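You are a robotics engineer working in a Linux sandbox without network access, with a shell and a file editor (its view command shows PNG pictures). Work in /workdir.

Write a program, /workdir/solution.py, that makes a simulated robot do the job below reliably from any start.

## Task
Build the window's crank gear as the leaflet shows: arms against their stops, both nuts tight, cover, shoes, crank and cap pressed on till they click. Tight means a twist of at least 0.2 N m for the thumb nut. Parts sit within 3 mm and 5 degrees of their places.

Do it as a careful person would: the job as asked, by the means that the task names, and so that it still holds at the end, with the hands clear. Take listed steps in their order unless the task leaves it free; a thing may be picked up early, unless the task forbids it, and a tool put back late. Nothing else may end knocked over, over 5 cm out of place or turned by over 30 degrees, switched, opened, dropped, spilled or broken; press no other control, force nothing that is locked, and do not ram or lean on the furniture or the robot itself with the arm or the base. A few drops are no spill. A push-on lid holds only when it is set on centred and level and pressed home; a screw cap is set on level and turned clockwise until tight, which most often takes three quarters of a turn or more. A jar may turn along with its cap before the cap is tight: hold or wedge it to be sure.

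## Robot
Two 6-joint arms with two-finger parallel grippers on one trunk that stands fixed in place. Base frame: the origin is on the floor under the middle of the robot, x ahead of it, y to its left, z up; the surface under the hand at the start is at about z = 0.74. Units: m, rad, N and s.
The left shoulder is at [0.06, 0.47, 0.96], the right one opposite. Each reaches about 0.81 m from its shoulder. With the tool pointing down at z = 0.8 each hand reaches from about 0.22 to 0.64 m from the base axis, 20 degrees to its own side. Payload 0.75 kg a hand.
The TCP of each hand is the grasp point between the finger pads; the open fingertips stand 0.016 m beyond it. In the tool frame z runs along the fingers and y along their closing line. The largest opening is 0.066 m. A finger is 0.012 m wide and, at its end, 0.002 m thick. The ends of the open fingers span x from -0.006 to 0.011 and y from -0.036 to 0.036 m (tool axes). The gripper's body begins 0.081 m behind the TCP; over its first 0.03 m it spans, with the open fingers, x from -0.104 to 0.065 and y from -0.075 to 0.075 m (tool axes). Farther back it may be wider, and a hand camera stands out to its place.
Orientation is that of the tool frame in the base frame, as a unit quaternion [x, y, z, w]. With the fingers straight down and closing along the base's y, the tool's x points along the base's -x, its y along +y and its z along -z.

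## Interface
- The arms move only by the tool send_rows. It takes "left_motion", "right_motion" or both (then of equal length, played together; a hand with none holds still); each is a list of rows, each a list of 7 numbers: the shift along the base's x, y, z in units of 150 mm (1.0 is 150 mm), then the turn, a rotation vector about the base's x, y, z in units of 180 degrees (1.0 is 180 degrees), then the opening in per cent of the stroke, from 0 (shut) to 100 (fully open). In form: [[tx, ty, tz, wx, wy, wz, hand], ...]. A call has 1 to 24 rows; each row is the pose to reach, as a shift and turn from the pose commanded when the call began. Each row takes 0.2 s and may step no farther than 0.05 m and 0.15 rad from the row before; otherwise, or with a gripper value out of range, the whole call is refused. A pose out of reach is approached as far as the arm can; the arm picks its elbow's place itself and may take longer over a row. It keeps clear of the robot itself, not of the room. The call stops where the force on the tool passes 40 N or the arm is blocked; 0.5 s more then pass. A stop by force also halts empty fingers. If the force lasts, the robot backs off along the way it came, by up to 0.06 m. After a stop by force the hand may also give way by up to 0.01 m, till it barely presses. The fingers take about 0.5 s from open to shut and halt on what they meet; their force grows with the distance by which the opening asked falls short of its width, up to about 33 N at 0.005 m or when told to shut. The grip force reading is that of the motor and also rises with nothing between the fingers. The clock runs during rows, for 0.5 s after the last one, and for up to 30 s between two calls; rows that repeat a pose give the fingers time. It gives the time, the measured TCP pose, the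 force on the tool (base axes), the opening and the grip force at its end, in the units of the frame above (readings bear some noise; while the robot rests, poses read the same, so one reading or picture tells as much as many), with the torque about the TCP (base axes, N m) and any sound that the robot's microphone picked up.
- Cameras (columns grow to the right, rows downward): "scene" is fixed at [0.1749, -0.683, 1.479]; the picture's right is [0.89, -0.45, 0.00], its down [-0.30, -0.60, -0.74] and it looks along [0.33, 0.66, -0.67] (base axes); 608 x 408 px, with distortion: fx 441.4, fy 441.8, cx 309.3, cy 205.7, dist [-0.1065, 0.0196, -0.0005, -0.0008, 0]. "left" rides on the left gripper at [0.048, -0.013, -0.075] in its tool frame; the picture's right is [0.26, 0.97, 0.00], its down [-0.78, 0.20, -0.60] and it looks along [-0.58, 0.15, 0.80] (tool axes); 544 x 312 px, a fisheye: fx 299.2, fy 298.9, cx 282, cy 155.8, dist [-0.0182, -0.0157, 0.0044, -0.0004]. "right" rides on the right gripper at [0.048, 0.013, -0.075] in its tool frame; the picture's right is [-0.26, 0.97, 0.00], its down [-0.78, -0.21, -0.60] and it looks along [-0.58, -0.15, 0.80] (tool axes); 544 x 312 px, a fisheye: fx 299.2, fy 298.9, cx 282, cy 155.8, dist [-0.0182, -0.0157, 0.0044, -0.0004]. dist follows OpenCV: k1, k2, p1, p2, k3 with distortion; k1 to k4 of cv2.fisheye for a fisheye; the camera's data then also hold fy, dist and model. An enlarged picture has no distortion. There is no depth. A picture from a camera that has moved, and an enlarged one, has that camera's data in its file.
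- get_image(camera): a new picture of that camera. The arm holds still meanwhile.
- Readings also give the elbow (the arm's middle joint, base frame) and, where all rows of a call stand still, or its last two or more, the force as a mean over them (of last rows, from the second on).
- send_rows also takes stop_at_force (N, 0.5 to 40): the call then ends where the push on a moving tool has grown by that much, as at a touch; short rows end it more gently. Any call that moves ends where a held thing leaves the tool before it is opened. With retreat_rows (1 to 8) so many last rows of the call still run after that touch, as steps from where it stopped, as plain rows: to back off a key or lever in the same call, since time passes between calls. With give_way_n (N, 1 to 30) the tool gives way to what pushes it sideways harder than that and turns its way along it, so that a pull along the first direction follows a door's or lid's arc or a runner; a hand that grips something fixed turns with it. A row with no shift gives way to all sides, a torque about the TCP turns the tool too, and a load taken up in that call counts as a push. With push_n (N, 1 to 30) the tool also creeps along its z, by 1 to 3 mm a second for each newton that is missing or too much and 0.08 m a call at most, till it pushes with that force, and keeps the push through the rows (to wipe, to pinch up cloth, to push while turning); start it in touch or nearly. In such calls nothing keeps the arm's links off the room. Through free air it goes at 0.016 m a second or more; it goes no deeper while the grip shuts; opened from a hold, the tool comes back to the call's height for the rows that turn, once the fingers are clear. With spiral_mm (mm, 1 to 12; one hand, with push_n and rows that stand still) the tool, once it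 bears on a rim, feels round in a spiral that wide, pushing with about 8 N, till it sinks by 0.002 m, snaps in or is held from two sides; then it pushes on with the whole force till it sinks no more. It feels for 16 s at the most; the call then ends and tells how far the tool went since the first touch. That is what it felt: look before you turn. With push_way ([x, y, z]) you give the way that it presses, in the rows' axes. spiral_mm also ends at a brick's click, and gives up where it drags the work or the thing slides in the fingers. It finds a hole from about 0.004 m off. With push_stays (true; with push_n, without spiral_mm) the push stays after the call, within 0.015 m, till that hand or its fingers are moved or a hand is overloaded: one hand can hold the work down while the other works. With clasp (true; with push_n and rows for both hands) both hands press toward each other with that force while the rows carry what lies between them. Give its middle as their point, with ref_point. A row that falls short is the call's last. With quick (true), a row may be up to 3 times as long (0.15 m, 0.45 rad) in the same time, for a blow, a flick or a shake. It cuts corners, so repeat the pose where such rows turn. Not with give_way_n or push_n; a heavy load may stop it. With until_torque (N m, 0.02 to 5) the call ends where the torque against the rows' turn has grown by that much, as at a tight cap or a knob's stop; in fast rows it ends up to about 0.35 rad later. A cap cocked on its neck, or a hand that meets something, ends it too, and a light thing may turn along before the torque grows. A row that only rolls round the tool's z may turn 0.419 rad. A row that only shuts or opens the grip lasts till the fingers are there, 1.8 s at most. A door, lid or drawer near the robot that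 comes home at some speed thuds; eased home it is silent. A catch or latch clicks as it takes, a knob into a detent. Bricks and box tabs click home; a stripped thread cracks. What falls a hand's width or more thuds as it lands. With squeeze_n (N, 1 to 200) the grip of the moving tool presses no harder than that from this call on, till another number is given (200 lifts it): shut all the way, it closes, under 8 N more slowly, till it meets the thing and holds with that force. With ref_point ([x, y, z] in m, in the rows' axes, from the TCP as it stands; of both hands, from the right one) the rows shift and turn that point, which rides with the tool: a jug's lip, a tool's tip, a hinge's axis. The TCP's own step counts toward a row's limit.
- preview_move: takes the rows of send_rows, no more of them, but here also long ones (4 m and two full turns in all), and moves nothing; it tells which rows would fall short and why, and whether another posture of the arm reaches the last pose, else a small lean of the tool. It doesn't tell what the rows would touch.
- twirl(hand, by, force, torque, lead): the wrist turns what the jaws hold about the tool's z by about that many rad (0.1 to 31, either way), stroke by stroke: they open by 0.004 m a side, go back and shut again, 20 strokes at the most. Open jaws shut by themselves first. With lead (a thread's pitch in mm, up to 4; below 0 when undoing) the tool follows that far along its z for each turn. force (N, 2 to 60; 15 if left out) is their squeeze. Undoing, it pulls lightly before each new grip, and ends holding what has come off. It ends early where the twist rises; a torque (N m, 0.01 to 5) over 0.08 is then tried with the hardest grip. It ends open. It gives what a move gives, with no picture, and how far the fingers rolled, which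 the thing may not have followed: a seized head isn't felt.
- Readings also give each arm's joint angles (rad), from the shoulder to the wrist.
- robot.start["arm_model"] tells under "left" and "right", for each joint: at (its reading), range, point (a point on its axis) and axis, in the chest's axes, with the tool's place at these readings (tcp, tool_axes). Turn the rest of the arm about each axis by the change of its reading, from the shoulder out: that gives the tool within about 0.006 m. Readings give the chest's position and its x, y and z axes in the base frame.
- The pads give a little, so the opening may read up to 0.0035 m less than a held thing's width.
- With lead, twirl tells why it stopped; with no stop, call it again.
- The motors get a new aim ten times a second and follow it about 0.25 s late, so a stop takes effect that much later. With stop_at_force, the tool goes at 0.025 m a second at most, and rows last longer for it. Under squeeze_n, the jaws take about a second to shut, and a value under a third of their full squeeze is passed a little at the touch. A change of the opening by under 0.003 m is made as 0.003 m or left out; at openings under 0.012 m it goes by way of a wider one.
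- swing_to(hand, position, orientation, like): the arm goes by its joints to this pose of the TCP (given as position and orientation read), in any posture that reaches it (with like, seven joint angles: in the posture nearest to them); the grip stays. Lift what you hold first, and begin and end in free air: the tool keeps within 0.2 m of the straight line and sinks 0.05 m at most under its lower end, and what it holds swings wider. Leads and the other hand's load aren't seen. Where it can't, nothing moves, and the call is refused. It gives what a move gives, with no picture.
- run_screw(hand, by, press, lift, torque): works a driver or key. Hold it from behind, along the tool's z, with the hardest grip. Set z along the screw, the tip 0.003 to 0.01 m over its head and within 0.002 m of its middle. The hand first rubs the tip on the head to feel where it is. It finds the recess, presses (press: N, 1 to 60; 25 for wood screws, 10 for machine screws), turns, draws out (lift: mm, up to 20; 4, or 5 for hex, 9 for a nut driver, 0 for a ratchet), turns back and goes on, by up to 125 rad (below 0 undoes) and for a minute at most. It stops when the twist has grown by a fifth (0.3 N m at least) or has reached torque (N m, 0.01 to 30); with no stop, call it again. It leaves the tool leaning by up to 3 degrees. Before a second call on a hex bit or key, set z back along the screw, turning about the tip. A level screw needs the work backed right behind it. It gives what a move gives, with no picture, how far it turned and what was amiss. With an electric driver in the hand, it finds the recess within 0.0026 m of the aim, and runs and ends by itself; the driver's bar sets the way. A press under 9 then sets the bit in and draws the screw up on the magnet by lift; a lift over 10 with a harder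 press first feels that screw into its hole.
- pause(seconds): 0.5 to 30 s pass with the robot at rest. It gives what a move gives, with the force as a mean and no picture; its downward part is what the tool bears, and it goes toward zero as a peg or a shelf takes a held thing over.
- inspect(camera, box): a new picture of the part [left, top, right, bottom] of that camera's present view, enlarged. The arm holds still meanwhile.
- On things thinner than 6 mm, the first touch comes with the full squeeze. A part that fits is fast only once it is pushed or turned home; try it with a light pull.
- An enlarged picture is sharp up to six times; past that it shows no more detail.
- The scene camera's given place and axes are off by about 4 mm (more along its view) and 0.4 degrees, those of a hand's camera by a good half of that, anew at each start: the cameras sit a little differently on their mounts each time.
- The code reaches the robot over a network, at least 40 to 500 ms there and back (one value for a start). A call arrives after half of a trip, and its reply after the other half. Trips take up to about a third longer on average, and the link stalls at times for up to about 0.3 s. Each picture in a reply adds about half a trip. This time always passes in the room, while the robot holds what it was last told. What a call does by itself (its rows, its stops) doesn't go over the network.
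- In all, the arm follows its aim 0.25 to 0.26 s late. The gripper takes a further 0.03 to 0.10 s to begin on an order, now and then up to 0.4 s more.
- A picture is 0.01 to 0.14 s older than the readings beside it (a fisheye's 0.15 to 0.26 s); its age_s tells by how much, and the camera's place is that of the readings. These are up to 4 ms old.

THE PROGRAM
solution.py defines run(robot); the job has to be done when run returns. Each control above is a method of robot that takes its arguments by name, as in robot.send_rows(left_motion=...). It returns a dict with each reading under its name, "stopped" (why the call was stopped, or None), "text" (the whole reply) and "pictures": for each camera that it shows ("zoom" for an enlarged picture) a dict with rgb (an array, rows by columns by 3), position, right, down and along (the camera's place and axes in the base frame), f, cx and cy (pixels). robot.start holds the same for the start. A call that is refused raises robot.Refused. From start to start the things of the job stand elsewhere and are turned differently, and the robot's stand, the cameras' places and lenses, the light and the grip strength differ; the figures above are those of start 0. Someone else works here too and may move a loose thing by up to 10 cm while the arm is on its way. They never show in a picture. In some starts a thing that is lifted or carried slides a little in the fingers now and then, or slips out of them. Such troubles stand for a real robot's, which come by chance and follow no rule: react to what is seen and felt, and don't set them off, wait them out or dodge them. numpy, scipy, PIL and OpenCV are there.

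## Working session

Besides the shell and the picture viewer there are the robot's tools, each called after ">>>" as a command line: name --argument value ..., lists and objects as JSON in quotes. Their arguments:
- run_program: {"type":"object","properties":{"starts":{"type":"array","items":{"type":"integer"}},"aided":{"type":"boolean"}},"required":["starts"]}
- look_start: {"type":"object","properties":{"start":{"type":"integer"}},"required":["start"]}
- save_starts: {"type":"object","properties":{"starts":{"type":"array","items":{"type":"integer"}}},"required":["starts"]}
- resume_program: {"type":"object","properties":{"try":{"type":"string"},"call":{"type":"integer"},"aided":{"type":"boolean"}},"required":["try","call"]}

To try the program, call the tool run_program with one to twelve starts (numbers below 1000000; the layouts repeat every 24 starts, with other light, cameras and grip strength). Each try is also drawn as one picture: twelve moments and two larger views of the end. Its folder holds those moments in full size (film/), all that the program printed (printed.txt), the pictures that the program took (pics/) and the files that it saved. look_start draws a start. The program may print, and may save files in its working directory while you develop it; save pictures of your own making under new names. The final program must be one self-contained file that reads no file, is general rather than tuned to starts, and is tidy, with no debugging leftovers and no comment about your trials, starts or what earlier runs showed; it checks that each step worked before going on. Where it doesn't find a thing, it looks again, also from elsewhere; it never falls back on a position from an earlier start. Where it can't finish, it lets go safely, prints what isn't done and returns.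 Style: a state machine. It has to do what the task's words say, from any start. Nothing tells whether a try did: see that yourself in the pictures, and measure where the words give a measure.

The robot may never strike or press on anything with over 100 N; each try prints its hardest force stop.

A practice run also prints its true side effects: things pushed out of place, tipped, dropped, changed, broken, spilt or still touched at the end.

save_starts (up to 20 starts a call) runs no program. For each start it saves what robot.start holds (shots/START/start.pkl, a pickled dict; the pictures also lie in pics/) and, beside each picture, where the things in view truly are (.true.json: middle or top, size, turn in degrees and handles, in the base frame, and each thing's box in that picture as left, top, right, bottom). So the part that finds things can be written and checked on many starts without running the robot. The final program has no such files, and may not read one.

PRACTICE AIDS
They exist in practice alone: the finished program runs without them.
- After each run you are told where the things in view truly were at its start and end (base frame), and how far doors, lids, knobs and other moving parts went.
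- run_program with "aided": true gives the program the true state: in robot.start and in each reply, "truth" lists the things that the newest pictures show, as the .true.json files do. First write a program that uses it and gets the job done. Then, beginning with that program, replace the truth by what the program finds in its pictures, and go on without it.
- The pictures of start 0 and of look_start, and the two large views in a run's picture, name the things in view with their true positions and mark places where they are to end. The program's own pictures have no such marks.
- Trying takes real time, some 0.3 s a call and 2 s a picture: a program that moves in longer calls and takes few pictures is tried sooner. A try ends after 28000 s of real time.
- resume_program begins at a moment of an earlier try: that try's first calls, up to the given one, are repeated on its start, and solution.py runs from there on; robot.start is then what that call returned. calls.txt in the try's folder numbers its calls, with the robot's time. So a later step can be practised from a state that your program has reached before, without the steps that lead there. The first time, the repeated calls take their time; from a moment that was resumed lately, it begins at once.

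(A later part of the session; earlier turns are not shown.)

```bash
cd /workdir && cat src/k_job.py
```

```text
# ---------------------------------------------------------------- the job

SWEEP = [(x, y, 0) for x in (-0.27, -0.09, 0.09, 0.27) for y in (-0.17, 0, 0.13)]
SIDES = [(0, 0), (-0.2, 0.7), (-0.2, -0.7)]         # lean and swing of the hand for looking at a place
PATIENCE = 8                            # setbacks that one seat may cost


class Job(Fitter):
    """The state machine: each state does one thing and returns the next.

    Leads are places to look at for missing parts, and finds are what may be such parts.
    Suspects are seats whose parts may have been turned, and tolls make a grasp dearer each time it fails."""

    def __init__(self, robot):
        super().__init__(robot)
        self.seats, self.seat, self.chosen, self.move = leaflet(), None, None, None
        self.aside, self.direct = False, False
        self.finds, self.leads, self.surveyed, self.suspects, self.askew = [], [], False, [], set()
        self.tolls, self.setbacks, self.nudges = collections.Counter(), collections.Counter(), collections.Counter()

    def run(self):
        state = self.begin
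        while state:
            checkpoint(self, state)  # dev
            try:
                state = state()
            except Setback as trouble:
                print(trouble)
                note("SETBACK", text=str(trouble))  # dev
                self.setbacks[self.seat] += 1
                state = self.recover if self.setbacks[self.seat] < PATIENCE + 4 else self.report

    def holds(self, grasps, pose, *without):
        return Holds(self.arms, grasps, pose, self.terrain(*without))

    def seat_holds(self, seat, *without):
        """The holds for fitting a part, where an awkward posture weighs more than elsewhere."""
        pose, headroom = raised(self.jig.pose @ seat.pose, seat.drop), max(0.04, seat.gates[0] + 0.015)
        holds = Holds(self.arms, grasps_of(seat.kind), pose, self.terrain(*without), headroom)
        holds.prices = 1.5 * holds.prices + [0 if grasp.firm else NEVER for grasp in holds.grasps]
        return holds

    def tolls_on(self, grasps):
        return np.array([[self.tolls[arm, grasp] + 0.7 * (arm is not self.busy) for grasp in grasps] for arm in self.arms])

    def best_hold(self, grasps, part):
        """The best way to get at a part without moving it."""
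        holds = self.holds(grasps, part.pose, part)
        self.move = holds.to(holds, self.tolls_on(grasps))
        if self.move.price > NEVER:
            raise Setback(f"the fingers have no room at the {part.kind.name}")
        return self.move

    def plan_carry(self, part, aside):
        """Plans the next carry of a part: toward its seat, or else just out of the way. False if there is none."""
        seat = self.seat if part.kind is self.seat.kind else next(s for s in self.seats if s.kind is part.kind and not s.part)
        start = self.holds(grasps_of(part.kind), part.pose, part)
        self.move, price, self.direct = route(part, start, self.seat_holds(seat, part), self.terrain(part),
                                              self.tolls_on(start.grasps), not aside)
        self.chosen, self.aside = part, aside
        return price < NEVER / 2

    def shut_in(self):
        """The loose parts that will be hard to get at once the parts before them have been fitted."""
        found = []
        for part in self.parts:
            if part.seat or part.kind is self.seat.kind or carry(inverse(self.jig.pose), part.middle)[1] < -0.12:
                continue
            before = list(itertools.takewhile(lambda seat: seat.kind is not part.kind, self.seats))
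            later = [p for p in self.parts if p is not part and all(seat.kind is not p.kind for seat in before)]
            then = Terrain(self.jig, self.board, later + [Part(seat.kind, self.jig.pose @ seat.pose) for seat in before])
            prices = [Holds(self.arms, grasps_of(part.kind), part.pose, terrain).prices.min()
                      for terrain in (self.terrain(part), then)]
            if prices[1] > prices[0] + DETOUR:
                found.append(part)
        return found

    def forget(self, part):
        """Takes a part off the list, to be looked for anew."""
        if part.seat:
            part.seat.part = None
        self.parts.remove(part)
        place = np.r_[part.middle[:2], TABLE + 0.01]
        self.finds, self.leads, self.surveyed = [], [(place, *side) for side in SIDES], False

    def settle(self):
        """Takes the chosen part to be on its seat, until that has been checked."""
        part, seat = self.chosen, self.seat
        part.seat, seat.part, seat.presses = seat, part, 0
        seat.fast |= part.kind in SNAPS and self.busy.clicks > 0
        part.pose = raised(self.move.goal, THREAD * (part.kind is NUT) - seat.drop)

    # ------------------------------------------------------------ states

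    def begin(self):
        for arm in self.arms:
            arm.wake()
            arm.park()
        return self.survey

    def survey(self):
        """Looks over the whole bench from the scene camera."""
        self.rest()
        plan = self.overview()
        if not self.jig:
            self.find_jig(plan)
            self.find_board()
        side = SIDES[int(self.setbacks[self.seat]) % len(SIDES)]
        self.finds, self.surveyed = self.find_parts(plan)[:5], True
        self.leads = [(place, *side) for place in carry(self.jig.pose, SWEEP)]
        note("survey", n=len(self.parts))  # dev
        return self.choose

    def search(self):
        """Follows a lead with a hand's camera."""
        place, lean, swing = self.leads.pop(0)
        view = self.view_of(place, 0.25, lean, swing)
        self.finds = self.scan(view, place) if view else []
        return self.choose

    def verify(self):
        """Looks at the likeliest find from another side, and round about it if it proves false."""
        find = self.finds.pop(0)
        view = self.view_on(find)
        if view and self.spot(find, view) and self.may_lie(find):
            self.parts.append(find)
        else:
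            self.phantoms.append(find)
            self.finds += self.scan(view, find.middle) if view else []
        self.finds = self.credible(self.finds, 0.4)[:4]
        return self.choose

    def choose(self):
        """Decides what comes next."""
        self.chosen = self.move = None
        if self.setbacks[self.seat] >= PATIENCE:
            return self.finish
        if not self.jig or self.missing() and (self.finds or self.leads or not self.surveyed):
            return self.verify if self.finds else self.search if self.leads else self.survey
        unchecked = [seat for seat in self.seats if seat.part and not seat.done]
        if unchecked:
            self.seat = unchecked[0]
            return self.check
        if self.suspects:
            return self.align
        return self.pick if any(not seat.done for seat in self.seats) else self.finish

    def pick(self):
        """Picks the next seat, the harder of a pair first, and the part to be moved for it."""
        def price(part, seat):
            start, goal = starts[part], goals[seat]
            on_jig = part.points[:, 2].min() > TABLE + 0.005
            return min(start.to(goal).price, start.prices.min() + goal.prices.min() + DETOUR) - 100 * on_jig

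        self.seat = next(seat for seat in self.seats if not seat.done)
        kind = self.seat.kind
        if self.setbacks[self.seat] < 3 and any(self.plan_carry(part, aside=True) for part in self.shut_in()):
            return self.look
        starts = {p: self.holds(grasps_of(kind), p.pose, p) for p in self.parts if p.kind is kind and not p.seat}
        if not starts:
            self.surveyed = False
            raise Setback(f"no {kind.name} is to be seen")
        goals = {seat: self.seat_holds(seat, *starts) for seat in self.seats if seat.kind is kind and not seat.done}
        seats = sorted(goals, key=lambda seat: -goals[seat].prices.min())
        parts = min(itertools.permutations(starts), key=lambda order: price(order[0], seats[0]) / 5 + sum(map(price, order, seats)))
        self.seat = seats[0]
        if any(self.plan_carry(part, aside=False) for part in parts):
            return self.look
        for part in sorted(self.parts, key=lambda p: norm(p.points - parts[0].middle).min()):
            if not part.seat and self.holds(grasps_of(kind), parts[0].pose, parts[0], part).prices.min() < NEVER / 2:
                if part is not parts[0] and self.plan_carry(part, aside=True):
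                    return self.look
        self.chosen, self.move = parts[0], None
        raise Setback(f"there is no way to take the {kind.name} to its place")

    def look(self):
        """Looks at the chosen part from near by, and plans its carry anew."""
        part = self.chosen
        self.engage(self.move.arm)
        view = self.view_on(part)
        if view and not self.spot(part, view):
            self.phantoms.append(part)
            raise Setback(f"the {part.kind.name} is not where it was")
        if not self.plan_carry(part, self.aside):
            return self.choose
        note("=====", kind=part.kind.name, moves=[(self.move.arm.side, round(float(self.move.price), 1))] + [('mat', 0)] * (not self.direct), lean=float(np.degrees(lean_of(self.move.start @ self.move.grasp.pose))))  # dev
        return self.fetch

    def fetch(self):
        self.take(self.chosen, self.move)
        return self.fit if self.direct else self.hand_on

    def hand_on(self):
        """Sets the part down on the mat, to be taken anew."""
        self.set_down(self.move.goal)
        self.setbacks[self.seat] += 0.4
        return self.choose

    def fit(self):
        """Puts the held part on its seat. One that snaps on is pressed while it is still in the fingers."""
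        seat, arm = self.seat, self.busy
        goal = raised(self.move.goal, -seat.drop)
        if self.insert(seat, goal) < 3 * MM and seat.kind is NUT:
            raise Setback("the thumb nut missed its thread")
        self.settle()
        if seat.kind in SNAPS:
            (self.snap_centred if seat.kind is COVER else self.snap)(goal)
        if seat.kind is LEVER or seat.kind is SHOE and arm.clicks:
            self.swing(seat)
        self.let_go()
        self.settle()
        return self.check

    def check(self):
        """Looks whether the part sits where it should, and whether it still has to be made fast."""
        seat, part, kind = self.seat, self.seat.part, self.seat.kind
        self.chosen, self.move, goal = part, None, self.jig.pose @ seat.pose
        doubt = level_doubt(0.0004, 0.002, 0.015, 0.04 if kind.period else 1e-4)
        doubt[:3, :3] += (0.002 * (kind is SHOE)) ** 2 * np.outer(goal[:3, 1], goal[:3, 1])
        near = self.busy and norm(self.busy.tool()[:3, 3] - part.middle) < 0.09
        pose = self.examine(part, doubt, part.pose[:3, 3] - UP * (0.05 if kind in (CRANK, CAP) else 0), near)
        locked = seat.fast and kind in (NUT, *SNAPS)
        if pose is None and not locked:
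            self.forget(part)
            raise Setback(f"the {kind.name} is not on its seat")
        pose = goal if pose is None else pose
        height = pose[2, 3] - goal[2, 3]
        if not seat.fast and kind is not COVER and seat.presses < 2:
            part.pose = raised(goal, height) if kind is NUT else pose
            return self.screw if kind is NUT else self.press
        if not seat.fast or height > 2.2 * MM and not locked:
            print(f"the {kind.name} is not home and has to be set on again")
            part.pose, part.seat, seat.part = pose, None, None
            self.setbacks[seat] += 1
            return self.choose
        part.pose = frame([*(pose if kind is SHOE else goal)[:2, 3], goal[2, 3]], rot_z(yaw_of(pose)))
        seat.done = True
        if kind in (CRANK, CAP):
            self.suspects = [s for sort in (CRANK, SHOE) for s in self.seats if s.kind is sort]
        return self.choose

    def screw(self):
        nut, goal = self.seat.part, self.jig.pose @ self.seat.pose
        if nut.pose[2, 3] > goal[2, 3] + 0.7 * MM:
            self.run_down(nut, goal)
        self.tighten(nut, goal)
        self.seat.fast = True
        return self.check

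    def press(self):
        seat = self.seat
        seat.presses += 1
        seat.fast = self.press_home(seat.part, self.best_hold(presses_of(seat.kind), seat.part))
        if not seat.fast:
            raise Setback(f"the {seat.kind.name} does not click")
        seat.part.pose = frame([*seat.part.pose[:2, 3], (self.jig.pose @ seat.pose)[2, 3]], seat.part.pose[:3, :3])
        return self.check

    def align(self):
        """Sees to it that the crank points as shown, or that a toothed arm is against its stop."""
        self.seat = seat = self.suspects[0]
        self.chosen = part = seat.part
        pivot, _ = self.swing_of(seat, part.pose)
        pose = self.examine(part, level_doubt(6e-4, 6e-4, 0.01, 0.06 if part.kind is CRANK else 0.03), pivot)
        part.pose = part.pose if pose is None else pose
        note("align", kind=part.kind.name, turn=float(self.swing_of(seat, part.pose)[1]), seen=pose is not None)  # dev
        if pose is not None and abs(self.swing_of(seat, pose)[1]) < (0.035 if part.kind is CRANK else 0.012):
            self.askew.discard(self.suspects.pop(0))
        elif pose is None or self.nudges[seat] >= 4:
            self.askew.add(self.suspects.pop(0))
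        else:
            self.nudges[seat] += 1
            self.grab(part, self.best_hold(nudges_of(part.kind), part))
            self.swing(seat)
            self.let_go()
        return self.choose

    def recover(self):
        """Frees the hand, and gives up what is no longer known."""
        arm, move, part, seat = self.busy, self.move, self.chosen, self.seat
        if self.part and not part.seat:
            if seat.kind in (LEVER, SPINDLE, SHOE) and self.setbacks[seat] > 1:
                self.suspects = [s for s in self.seats if s.kind is LEVER and s.done
                                 and not any(t.part and t.guide and t.guide[0] is s for t in self.seats)]
            if arm.width >= arm.girth:
                self.put_back(move.start @ move.grasp.pose)
            elif self.direct and norm((self.carried() - move.goal)[:2, 3]) < 0.012:
                self.drop_load()
                self.settle()
        if self.part:
            self.drop_load()
            if part.seat and not part.seat.done:
                self.settle()
        if move:
            self.tolls[move.arm, move.grasp] += 2
        if part in self.parts and not part.seat:
            self.forget(part)
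        if arm:
            arm.ease()
            arm.glide(raised(arm.tool(), 0.01), opening=min(STROKE, arm.width + 0.008), stride=0.01)
        return self.choose

    def finish(self):
        self.rest()
        return self.report

    def report(self):
        undone = [seat.kind.name for seat in self.seats if not seat.done or seat in self.askew]
        print("Not done: " + ", ".join(undone) if undone else "The crank gear is built.")


def run(robot):
    return devrun(Rec(robot))  # dev
    Job(robot).run()
```

```bash
cd /workdir && cat src/h_plan.py src/i_cell.py
```

```text
# ---------------------------------------------------------------- choosing grasps

LEANS = np.radians([-25, -10, 0, 10, 17, 24, 30, 35, 40, 45, 50])
NEVER = 1e3
DETOUR = 4.5


class Grasp:
    """The tool's pose on a part, the part's width between the fingers, and a price for using it.

    Only a firm grasp is good for fitting the part."""

    def __init__(self, kind, pose, width, play, price, firm=True):
        self.kind, self.pose, self.width, self.price, self.firm = kind, pose, width, price, firm
        self.opening, self.release = min(STROKE, width + 2 * play), min(STROKE, width + 2 * min(play, 0.004))
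        self.leeway = np.array([4 if kind in (LEVER, PLATE, COVER) else 1.5, 2.2,
                                1.4 if kind in (LEVER, RING, BEARING) else 2]) * MM
        self.dip = 12 * MM * (kind is COVER)
        self.points = np.vstack([hand_points(width), hand_points(self.opening)[:FINGER_POINTS]])

    def fits(self):
        return self.kind.shape.distance(carry(self.pose, hand_points(self.opening))).min() > -0.2 * MM


def grasps_at(kind, x, y, floor, width, headings=(0,), play=6, price=0.0, tip=TOE):
    """Grasps (mm, degrees) that close level through an upright line, with the fingertips just above a floor."""
    found = []
    for heading, lean in itertools.product(np.radians(headings), LEANS):
        axes = attitude(heading, lean)
        below = (tip @ axes.T)[2] - (hand_points(0)[:FINGER_POINTS] @ axes.T)[:, 2].min()
        pose = frame(np.array([x, y, floor]) * MM + below * UP - axes @ tip, axes)
        found.append(Grasp(kind, pose, width * MM, play * MM, price))
    return found


def tipping_grasps(kind, point, width, closing=(0, 1, 0), count=24):
    """Grasps (mm) from all round a closing line through a point, by which a part can be tipped over or upright."""
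    found = []
    for angle in np.arange(count) * WHOLE / count:
        along = rot(angle * np.array(closing)) @ np.roll(closing, 1)
        axes = np.c_[np.cross(closing, along), closing, along]
        found.append(Grasp(kind, frame(np.array(point) * MM - axes @ (TOE - 3 * MM * UP), axes), width * MM, 5 * MM, 2, False))
    return found


def fitting(grasps):
    return [grasp for grasp in grasps if grasp.fits]


@functools.cache
def grasps_of(kind):
    def rounded(floor, middle, width, play=6):
        return grasps_at(kind, 0, 0, floor, width, play=play) + tipping_grasps(kind, (0, 0, middle), width)

    both, phases = (0, 180), np.arange(0, 45, 7.5)
    return fitting({
        BEARING: lambda: rounded(5, 7, 16),
        BUSHING: lambda: rounded(6, 11, 15),
        RING: lambda: rounded(0.8, 6, 25.9),
        NUT: lambda: rounded(3.5, 9, 24.9),
        COLLAR: lambda: rounded(4.5, 9.5, 23.7, 4.5),
        SHOE: lambda: rounded(3, 7, 18),
        CAP: lambda: rounded(1.5, 6, 22.2),
        LEVER: lambda: [g for x in (36, 55, 75) for g in grasps_at(kind, x, 0, 4.4, 8, both, 4, (x - 36) / 20)]
        + [g for s in (1, -1) for g in grasps_at(kind, -1.9, -2.3 * s, 2, 46.4, np.add(both, 140.6 * s), 4, 6)],
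        SPINDLE: lambda: grasps_at(kind, 0, 0, 36, 9.9, phases)
        + tipping_grasps(kind, (0, 0, 34), 9.9, rot_z(np.pi / 8)[:, 1]),
        PLATE: lambda: grasps_at(kind, 21, -18.4, 7, 6.2, both) + grasps_at(kind, 21, -18.4, 7, 37, (90, -90), 4, 1),
        COVER: lambda: [g for x in (-20, 0, 20) for g in grasps_at(kind, x, -11.4, 13, 59, both, price=abs(x) / 20)],
        CRANK: lambda: grasps_at(kind, 0, 0, 2.5, 24, np.add.outer(both, np.arange(-30, 31, 15)).ravel())
        + [g for s in (1, -1) for g in tipping_grasps(kind, (KNOB, 0, 23), 17, (s, 0, 0), 48)
           + tipping_grasps(kind, (30, 0, 4), 7.2, (0, 0, s))],
    }[kind]())


@functools.cache
def presses_of(kind):
    """Poses of the fingertips on top of a part, for pressing it home."""
    around, edge = np.arange(0, 360, 15), np.array([9, 0, 16]) * MM
    floor, width, headings = {SHOE: (14, 0, [0]), CAP: (13.5, 0, [0]), CRANK: (15.2, 13, around)}[kind]
    return fitting(grasps_at(kind, 0, 0, floor, width, headings, 0, tip=edge))


@functools.cache
def nudges_of(kind):
    """Grasps by which a fitted part can be turned where it is."""
    if kind in (LEVER, CRANK):
        x, floor, width = (ARM_PIN, 6, 5.6) if kind is LEVER else (KNOB, 17, 17)
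        return fitting(grasps_at(kind, x, 0, floor, width, np.arange(0, 360, 15), 5))
    return [grasp for grasp in grasps_of(kind) if grasp.firm]


class Terrain:
    """How high things stand on the table, grown sideways by several margins.

    The boards are the leaning leaflets of this station and of its neighbours."""

    MARGINS = ((1.5, NEVER), (3, 4), (6, 1), (10, 0.3))
    STAND = Shape(Prism(box(-278, -233, 7, 53), 0, 30))
    SLOPE = np.array([(x, y - 3, 1.75 * y) for y in range(0, 130, 2) for x in range(-214, 215, 2)]) * MM

    def __init__(self, jig, board, parts):
        self.jig = jig.pose
        heights = self.relief([carry(jig.pose, self.STAND.cloud), *(part.cloud for part in (jig, *parts))])
        self.floor = np.maximum(cv2.morphologyEx(heights, cv2.MORPH_CLOSE, np.ones((3, 3))), TABLE)
        boards = [board, *(jig.pose @ frame([x, 0.14, 0]) for x in (-0.603, 0.577))]
        heights = np.maximum(heights, self.relief([carry(pose, self.SLOPE) for pose in boards]))
        self.heights = [cv2.dilate(heights, cv2.getStructuringElement(cv2.MORPH_ELLIPSE, (int(2 * margin) | 1,) * 2))
                        for margin, _ in self.MARGINS]
        self.wide = cv2.dilate(self.heights[-1], np.ones((21, 21)))

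    def relief(self, clouds):
        points, heights = np.vstack(clouds), np.zeros(((BENCH[1] - BENCH[0]) / MM).astype(int) + 1, np.float32)
        np.maximum.at(heights, self.cells(points), (points[:, 2] + 0.5 * MM).astype(np.float32))
        return heights

    @staticmethod
    def cells(points):
        spots = ((np.clip(points[..., :2], *BENCH) - BENCH[0]) / MM).astype(int)
        return spots[..., 0], spots[..., 1]

    def walls(self, points):
        """How high the things of the stations on either side may stand at these points."""
        x, y, _ = np.moveaxis(carry(inverse(self.jig), points), -1, 0)
        return TABLE + np.clip(3 * (np.abs(x) - 0.31), 0, np.where(y > -0.125, 0.12, 0.065)) * (y < 0.115)

    def ground(self, points):
        """The heights at which these points can be carried."""
        return np.clip(np.maximum(self.wide[self.cells(points)], self.walls(points)) + 0.016, TABLE + 0.022, TABLE + 0.14)

    def crowding(self, points):
        """A price for how near the points come to things."""
        cells, z = self.cells(points), points[..., 2]
        price = NEVER * ((z.min(-1) < TABLE - 0.5 * MM) | near_body(points))
        for heights, (_, toll) in zip(self.heights, self.MARGINS):
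            price = np.maximum(price, toll * (z < heights[cells]).any(-1))
        return price + np.maximum(self.walls(points) - z, 0).max(-1) / 0.015

    def clearance(self, points):
        return (points[:, 2] - self.floor[self.cells(points)]).min()

    def levels(self, region):
        """The heights within a region on which something could have come to lie, each with the box round it."""
        (i0, i1), (j0, j1) = self.cells(region)
        floor = self.floor[i0:i1, j0:j1]
        steps = np.ceil((floor - TABLE - 1e-3) / 0.009)
        for step in np.unique(steps[steps > 0]):
            cells = np.argwhere(steps == step)
            if len(cells) > 150:
                yield np.median(floor[steps == step]), BENCH[0] + (np.array([cells.min(0), cells.max(0)]) + [i0, j0]) * MM

    def rooms(self, places, radius):
        """At which of these places a thing of a radius could lie, and at which it could lean against something."""
        around, cells, level = np.ones((2 * int(0.7 * radius / MM) + 1,) * 2), self.cells(places), places[..., 2]
        low, high = (spread_out(self.floor, around)[cells] - level for spread_out in (cv2.erode, cv2.dilate))
        return (low < 0.005) & (high > -0.005), (low < 0.005) & (high > 0.003) & (high - low > 0.003)

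    def settled(self, part, eye):
        """The part as it would come to rest on what is under it, keeping its place as seen from the eye."""
        slopes = np.array(list(itertools.product(np.arange(-0.4, 0.41, 0.025), repeat=2)))
        pose, shape = part.pose, part.kind.shape
        for _ in range(2):
            points, centre = carry(pose, shape.sample), carry(pose, shape.cloud.mean(0))
            lifts = (self.floor[self.cells(points)] - points[:, 2] - slopes @ (points - centre)[:, :2].T).max(1)
            best = np.argmin(lifts + 0.003 * norm(slopes))
            shift = (eye - centre) * lifts[best] / (eye[2] - centre[2])
            pose = frame(centre + shift, rot([slopes[best, 1], -slopes[best, 0], 0])) @ frame(-centre) @ pose
        return Part(part.kind, pose, part.merit)


def strain(q):
    """A price for postures in which the arm moves unevenly or nears a joint's end."""
    price = (np.maximum(1.05 - q[..., 2], 0) / 0.27) ** 2 + (q[..., 3] / 1.3) ** 2 + (q[..., 5] / 2.3) ** 4
    for excess, scale in ((0.75 - q[..., 2], 0.12), (q[..., 2] - 2.2, 0.3), (0.55 - q[..., 4], 0.2), (q[..., 1] - 1.14, 0.04)):
        price += (np.maximum(excess, 0) / scale) ** 2
    return np.where(usable(q), price, NEVER)


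def lean_of(tools):
    return np.arctan2(-tools[..., 2, 0], -tools[..., 2, 2])


def tool_prices(arms, tools, grasp, terrain, headroom):
    """For each arm, the price of having the tool at each of these poses and of coming down to it."""
    prices = np.full((len(arms), len(tools)), NEVER)
    down = np.flatnonzero((tools[:, 2, 2] < -0.55) & (np.abs(tools[:, 2, 1]) < 0.45))
    if len(down):
        T, lean = tools[down], lean_of(tools[down])
        above = T + headroom * np.outer([0, 0, 1, 0], [0, 0, 0, 1])
        prices[:, down] = [np.maximum(strain(arm.joints(T)), 0.6 * strain(arm.joints(above))) for arm in arms]
        prices[:, down] += 0.5 * (((lean - 0.15) / 0.6) ** 2 + (lean < -0.05)) + (np.maximum(lean - 0.6, 0) / 0.17) ** 2
        prices[:, down] += 4 * np.abs(T[:, 2, 1])
    reached = np.flatnonzero(prices.min(0) < NEVER / 2)
    if len(reached):
        T = tools[reached]
        prices[:, reached] += terrain.crowding(grasp.points @ np.swapaxes(T[:, :3, :3], 1, 2) + T[:, None, :3, 3])
    return prices


class Holds:
    """For each arm and grasp, the price of holding a part at a pose, and the best turn of the part for it."""

    def __init__(self, arms, grasps, pose, terrain, headroom=0.04):
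        self.arms, self.grasps, posed = arms, grasps, pose @ grasps[0].kind.turns
        prices = np.stack([tool_prices(arms, posed @ g.pose, g, terrain, headroom) + g.price / 2 for g in grasps], 1)
        self.prices, self.poses = prices.min(2), posed[prices.argmin(2)]

    def to(self, goal, tolls=0):
        """The cheapest carry from this pose to that of other holds."""
        prices = self.prices + goal.prices + tolls
        best = np.unravel_index(prices.argmin(), prices.shape)
        return Move(self.arms[best[0]], self.grasps[best[1]], self.poses[best], goal.poses[best], prices[best])


class Move:
    """One carry: which arm takes the part by which grasp, and the part's pose before and after."""

    def __init__(self, arm, grasp, start, goal, price):
        self.arm, self.grasp, self.start, self.goal, self.price = arm, grasp, start, goal, price


def free_spots(kind, rest, terrain, most):
    """Poses on the mat in front of the jig where a part could be set down for a while."""
    spots = []
    for x, y, yaw in np.random.default_rng(0).uniform([-0.22, -0.235, 0], [0.22, -0.065, kind.period_at(rest)], (1500, 3)):
        lying = frame(axes=rot_z(yaw)) @ rest
        pose = terrain.jig @ frame([x, y, 0] - carry(lying, kind.shape.middle) * [1, 1, 0]) @ lying
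        points = carry(pose, kind.shape.sample)
        across, along, _ = carry(inverse(terrain.jig), points).T
        if along.min() > -0.255 and np.abs(across).max() < 0.27 and not terrain.heights[-1][terrain.cells(points)].any():
            spots.append(pose)
            if len(spots) == most:
                break
    return spots


def route(part, start, goal, terrain, tolls, direct=True):
    """The first of the carries that take a part from its holds to those of its seat, and the price of them all.

    The first carry ends on the mat where the part has to be turned, tipped or handed to the other arm."""
    kind = part.kind
    move = start.to(goal, tolls)
    if direct and move.price < DETOUR + 1.5:
        return move, move.price, True
    rests = kind.rests[:1] if part.rest is kind.rests[0] else kind.rests[kind is SPINDLE:]
    stops = [Holds(start.arms, start.grasps, pose, terrain)
             for rest in rests for pose in free_spots(kind, rest, terrain, 60 if kind.period_at(rest) else 30)]
    nodes = [start, *stops, goal]
    prices = np.array([node.prices.ravel() for node in nodes])
    hops = np.array([(prices + row).min(1) for row in prices + np.ravel(tolls)]) + DETOUR * (4 if kind is SPINDLE else 1)
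    hops[0, -1] += NEVER * (not direct)
    totals, onward = dijkstra(hops.T, indices=len(nodes) - 1, return_predecessors=True)
    return start.to(nodes[onward[0]], tolls), totals[0] - DETOUR, nodes[onward[0]] is goal


# ---------------------------------------------------------------- the leaflet

class Seat:
    """A part's place in the jig (mm, degrees) and how it gets there.

    The part engages at each of its gates above its place, and the fingers can bring it down to drop above it.
    Its guide is the seat of the loose part that it goes onto, with the point on that part at which they first meet.
    It is fast when it needs no more pressing or screwing, and done when it has also been seen in its place."""

    def __init__(self, kind, place, z, gates, drop=0, yaw=0, guide=None):
        self.kind, self.pose = kind, frame(np.array([*place, z]) * MM, rot_z(np.radians(yaw)))
        self.gates, self.drop, self.guide = np.array(gates) * MM, drop * MM, guide
        self.part, self.fast, self.done, self.presses = None, kind not in (NUT, *SNAPS), False, 0


def mirrored(place):
    return -place[0], place[1]


def leaflet():
    """The seats in the order of the leaflet."""
    pivots, posts, pins = ((p, mirrored(p)) for p in (PIVOT, POST, (PIVOT[0] + ARM_PIN, STOPPED)))
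    levers = [Seat(LEVER, pivots[0], 24, [15.5], yaw=0.3), Seat(LEVER, pivots[1], 24, [15.5], yaw=179.7)]
    spindle = Seat(SPINDLE, BORE, 14, [10], yaw=71.5)
    top = (spindle, (0, 0, 72))
    crank = Seat(CRANK, BORE, 74, [12], yaw=29.5, guide=top)
    return [Seat(BEARING, BORE, 12, [10], 5), *(Seat(BUSHING, p, 22, [23.5]) for p in pivots),
            *levers,
            *(Seat(RING, p, 32, [7.5], 1) for p in pivots), spindle,
            Seat(PLATE, (0, 0), 41.2, [44.8, 16.8], guide=top),
            *(Seat(NUT, p, 46, [12]) for p in posts), Seat(COLLAR, BORE, 41, [45, 5], 2, guide=top),
            Seat(COVER, (0, 0), 46, [18], guide=top),
            *(Seat(SHOE, p, 28, [9.3], guide=(lever, (ARM_PIN, 0, 13))) for p, lever in zip(pins, levers)),
            crank,
            Seat(CAP, BORE, 89.2, [5.8], guide=(crank, (0, 0, 21)))]


# ---------------------------------------------------------------- the work cell

class Cell:
    """The arms, the jig, the leaflet's board, the parts as last seen, and the phantoms: parts that were not there after all."""

    def __init__(self, robot):
        self.robot, self.jig, self.board, self.parts, self.phantoms = robot, None, None, [], []
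        self.arms = [Arm(robot, side) for side in ("left", "right")]
        self.busy, self.trained = None, set()

    def rest(self):
        if self.busy:
            self.busy.park()
        self.busy = None

    def engage(self, arm):
        """Makes room for this arm, and lets it learn its errors at its first turn."""
        if self.busy is not arm:
            self.rest()
            self.busy = arm
        if arm not in self.trained:
            self.train(arm)

    def bodies(self, *without):
        return [part.body for part in self.parts if part not in without]

    def others(self, *without):
        return [self.jig.body, *self.bodies(*without)]

    def terrain(self, *without):
        return Terrain(self.jig, self.board, [part for part in self.parts if part not in without])

    def viewpoint(self, arm, ground, place, distance, lean, swing, roll=0.0):
        """Joint readings at which the hand's camera has a place well in view from about this far, or None."""
        heading = np.arctan2(*(place - arm.shoulder[:3, 3])[1::-1]) + swing
        for farther, tilt in itertools.product((0, 0.04, 0.08), sorted(np.arange(-0.4, 0.7, 0.05), key=lambda t: abs(t - lean))):
            axes = attitude(heading, tilt) @ rot_z(roll)
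            eye = frame(axes=axes) @ arm.eye()
            q = arm.joints(frame(place - (distance + farther) * unit(eye[:3, 2] + 0.15 * eye[:3, 1]) - eye[:3, 3], axes))
            if usable(q) and 0.7 < q[2] < 2.45:
                points = arm.extent(q)
                if not near_body(points - 0.01) and (points[:, 2] > ground(points)).all():
                    return q
        return None

    def view_from(self, arm, q):
        self.engage(arm)
        arm.travel(q, STROKE)
        return arm.picture()

    def view_of(self, place, distance, lean, swing):
        """A picture of a place by a hand's camera, that of the busy arm if it gets there; or None."""
        for arm in sorted(self.arms, key=lambda a: (a is not self.busy, -a.outward * place[1])):
            if (q := self.viewpoint(arm, self.terrain().ground, place, distance, lean, swing)) is not None:
                return self.view_from(arm, q)
        return None

    def view_on(self, part):
        """A close picture of a part, from where it is least hidden and from another side than it was found from; or None."""
        ground, middle, points, choices = self.terrain().ground, part.middle, thinned(part.points, 60), []
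        for arm, lean, swing in itertools.product(self.arms, (0.2, -0.2), (0, 0.7, -0.7)):
            if (q := self.viewpoint(arm, ground, middle, 0.2 + 0.6 * part.kind.shape.radius, lean, swing)) is not None:
                eye = (arm.tool(q) @ arm.eye())[:3, 3]
                price = screened(points, eye, self.others(part)).mean() + 2 * norm(eye - middle) + 0.1 * (abs(swing) - lean)
                if part.eye is not None:
                    price += max(0, 0.4 - norm(unit(eye - middle) - unit(part.eye - middle)))
                choices.append((price + 0.5 * (arm is not self.busy), arm, q))
        return self.view_from(*min(choices, key=lambda choice: choice[0])[1:]) if choices else None

    def train(self, arm):
        """Shows the arm its own fingers, and the jig from several sides."""
        found, ground = 0, self.terrain().ground
        for aside, distance, lean, swing, roll, opening in [(0.02, 0.29, 0.1, 0, 0, 0.066), (0.04, 0.25, 0.3, 0.35, 0, 0.045),
                                                            (0, 0.26, 0.3, -0.4, 0.6, 0.03), (0.03, 0.25, 0.1, 0.1, -0.9, 0.066)]:
            q = self.viewpoint(arm, ground, self.jig.pose[:3, 3] + [0, aside * arm.outward, 0.03], distance, lean, swing, roll)
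            if q is not None:
                arm.travel(q, opening)
                view = arm.picture()
                view.blockers = []
                arm.sight(view, finger_edges(arm.width))
                view.blockers = [(finger_shape(arm.width), inverse(arm.eye()))]
                found += arm.sight(view, *self.jig.body, self.bodies()) is not None
        if found < 2:
            raise Setback(f"the {arm.side} hand's camera does not find the jig")
        self.trained.add(arm)

    def overview(self):
        """Enlarged pictures of the whole bench from the scene camera."""
        whole = View(self.robot.start["pictures"]["scene"])
        x, y = (np.linspace(a + 0.02, b - 0.02, 40) for a, b in BENCH.T)
        pixels = whole.project(np.stack([*np.meshgrid(x, y), np.full((40, 40), TABLE)], -1).reshape(-1, 3))
        pixels = pixels[whole.shows(pixels)]
        size = whole.size / np.clip(1 / (0.55 * MM * whole.scale_at(np.r_[BENCH.mean(0), TABLE])), 2, 6)
        views = []
        for tile in np.unique(((pixels - pixels.min(0)) / (0.9 * size)).astype(int), axis=0):
            low = np.clip(pixels.min(0) + (0.9 * tile - 0.05) * size, 0, whole.size - size)
            reply = self.robot.inspect(camera="scene", box=[int(c) for c in (*low, *(low + size))])
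            views.append(View(reply["pictures"]["zoom"]))
        return Plan(views, BENCH)

    def find_jig(self, plan):
        found = recognise(plan, JIG, JIG.rests)
        if not found or found[0].merit < 0.5:
            raise Setback("the jig is not to be seen")
        pose = found[0].pose
        self.jig = Part(JIG, frame([*pose[:2, 3], TABLE], rot_z(yaw_of(pose))))

    def find_board(self):
        """Finds the leaflet's board behind the jig, so as to keep clear of it."""
        view, guess = View(self.robot.get_image(camera="scene")["pictures"]["scene"]), self.jig.pose @ frame([-0.04, 0.14, 0])
        self.board = locate([view], BOARD, guess, spreads(0.02, 0.055, 0.001, 0.003, 0.003, 0.05), pivot=guess[:3, 3]).pose
        note("board", view, [], at=(inverse(self.jig.pose) @ self.board)[:2, 3])  # dev

    def missing(self, kinds=KINDS):
        return [kind for kind in kinds if sum(part.kind is kind for part in self.parts) < kind.count]

    def may_lie(self, part):
        """Whether a loose part could be there: at this station, and not where something else is."""
        (x, y, _), (u, v, _) = (carry(inverse(pose), part.middle) for pose in (self.jig.pose, self.board))
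        side = 0.33 if part.kind.leanings and part.pose[2, 2] < 0.95 else 0.39
        return (abs(x) < side and y < 0.25 and (abs(u) > 0.2 or v < 0.01)
                and not any(map(part.overlaps, [self.jig, *self.parts])))

    def credible(self, found, least=0.45):
        """The finds that could be missing parts, best first."""
        def merit(part):
            return part.merit - 0.12 * sum(p.kind is part.kind and part.overlaps(p) for p in self.phantoms)

        kept = []
        for part in sorted(found, key=merit, reverse=True):
            if merit(part) > least and self.missing([part.kind]) and self.may_lie(part) and not any(map(part.overlaps, kept)):
                kept.append(part)
        return kept

    def find_parts(self, plan):
        """Finds missing parts in the scene camera's plan, large ones first. Gives the faint or tipped finds."""
        def lay(part):
            return [part] if self.may_lie(part) else []

        for kinds, ways, least in ((KINDS[:5], 1, 0.55), (KINDS[5:], 1, 0.66), (KINDS, None, np.inf)):
            for part in (self.jig, *self.parts):
                plan.erase(part.cloud)
            found = [part for kind in self.missing(kinds)
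                     for part in recognise(plan, kind, kind.rests[:None if kind is CRANK else ways], lay)]
            while clear := self.credible(found, least):
                self.parts.append(clear[0])
        return self.credible(found, 0.4)

    def scan(self, view, place):
        """What may be missing parts in a hand camera's picture of a place: on the table, or on or against what is there."""
        def lay(part):
            clearance = terrain.clearance(part.points)
            ways = [part] * int(clearance < 0.003)
            if clearance < -0.002:
                ways.append(terrain.settled(part, view.pose[:3, 3]))
            return filter(self.may_lie, ways)

        terrain, region, bodies, found = self.terrain(), np.clip(place[:2] + [[-0.16], [0.16]], *BENCH), self.others(), []
        known = np.vstack([carry(pose, view.outline(shape, pose, bodies, 3000)[0]) for shape, pose in bodies])
        for level, area in [(TABLE, region), *terrain.levels(region)]:
            plan = Plan([view], area + [[-0.03], [0.03]], level)
            spots = plan.ground[::4, ::4].reshape(-1, 3)
            plan.erase(np.vstack([known, spots[view.hidden(spots, ())]]))
            for kind in self.missing():
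                for ways, room in zip((kind.rests, kind.leanings), terrain.rooms(plan.ground, kind.shape.radius)):
                    found += recognise(plan, kind, ways, lay, bodies, room)
            if len(self.credible(found, 0.6)) >= len(self.missing()):
                break
        note("scan", view, [(p.kind, p.pose) for p in self.credible(found, 0.3)[:3]], found=[(p.kind.name, round(float(p.merit), 2)) for p in self.credible(found, 0.3)[:3]])  # dev
        return self.credible(found)[:4]

    def spot(self, part, view):
        """Takes from a close picture where a loose part lies and which way round. False if it is not there."""
        fits = [locate([view], part.kind.shape, pose, part.doubt(0.005, 0.06), self.others(part)) for pose in part.lookalikes]
        fit = fits[np.argmax([f.evidence * trust for f, trust in zip(fits, (1.1, 1))])]
        seen = Part(part.kind, fit.pose)
        misfit = colour_misfit([view], seen)
        note("spot", view, [(part.kind, fit.pose)], score=fit.score, twist=fit.twist, misfit=misfit, ev=[round(float(f.evidence)) for f in fits], flip=fit is not fits[0])  # dev
        if fit.score < 0.5 or misfit > 4 or any(p is not part and p.kind is part.kind and seen.overlaps(p) for p in self.parts):
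            return False
        part.pose, part.eye = fit.pose, None
        return True
```

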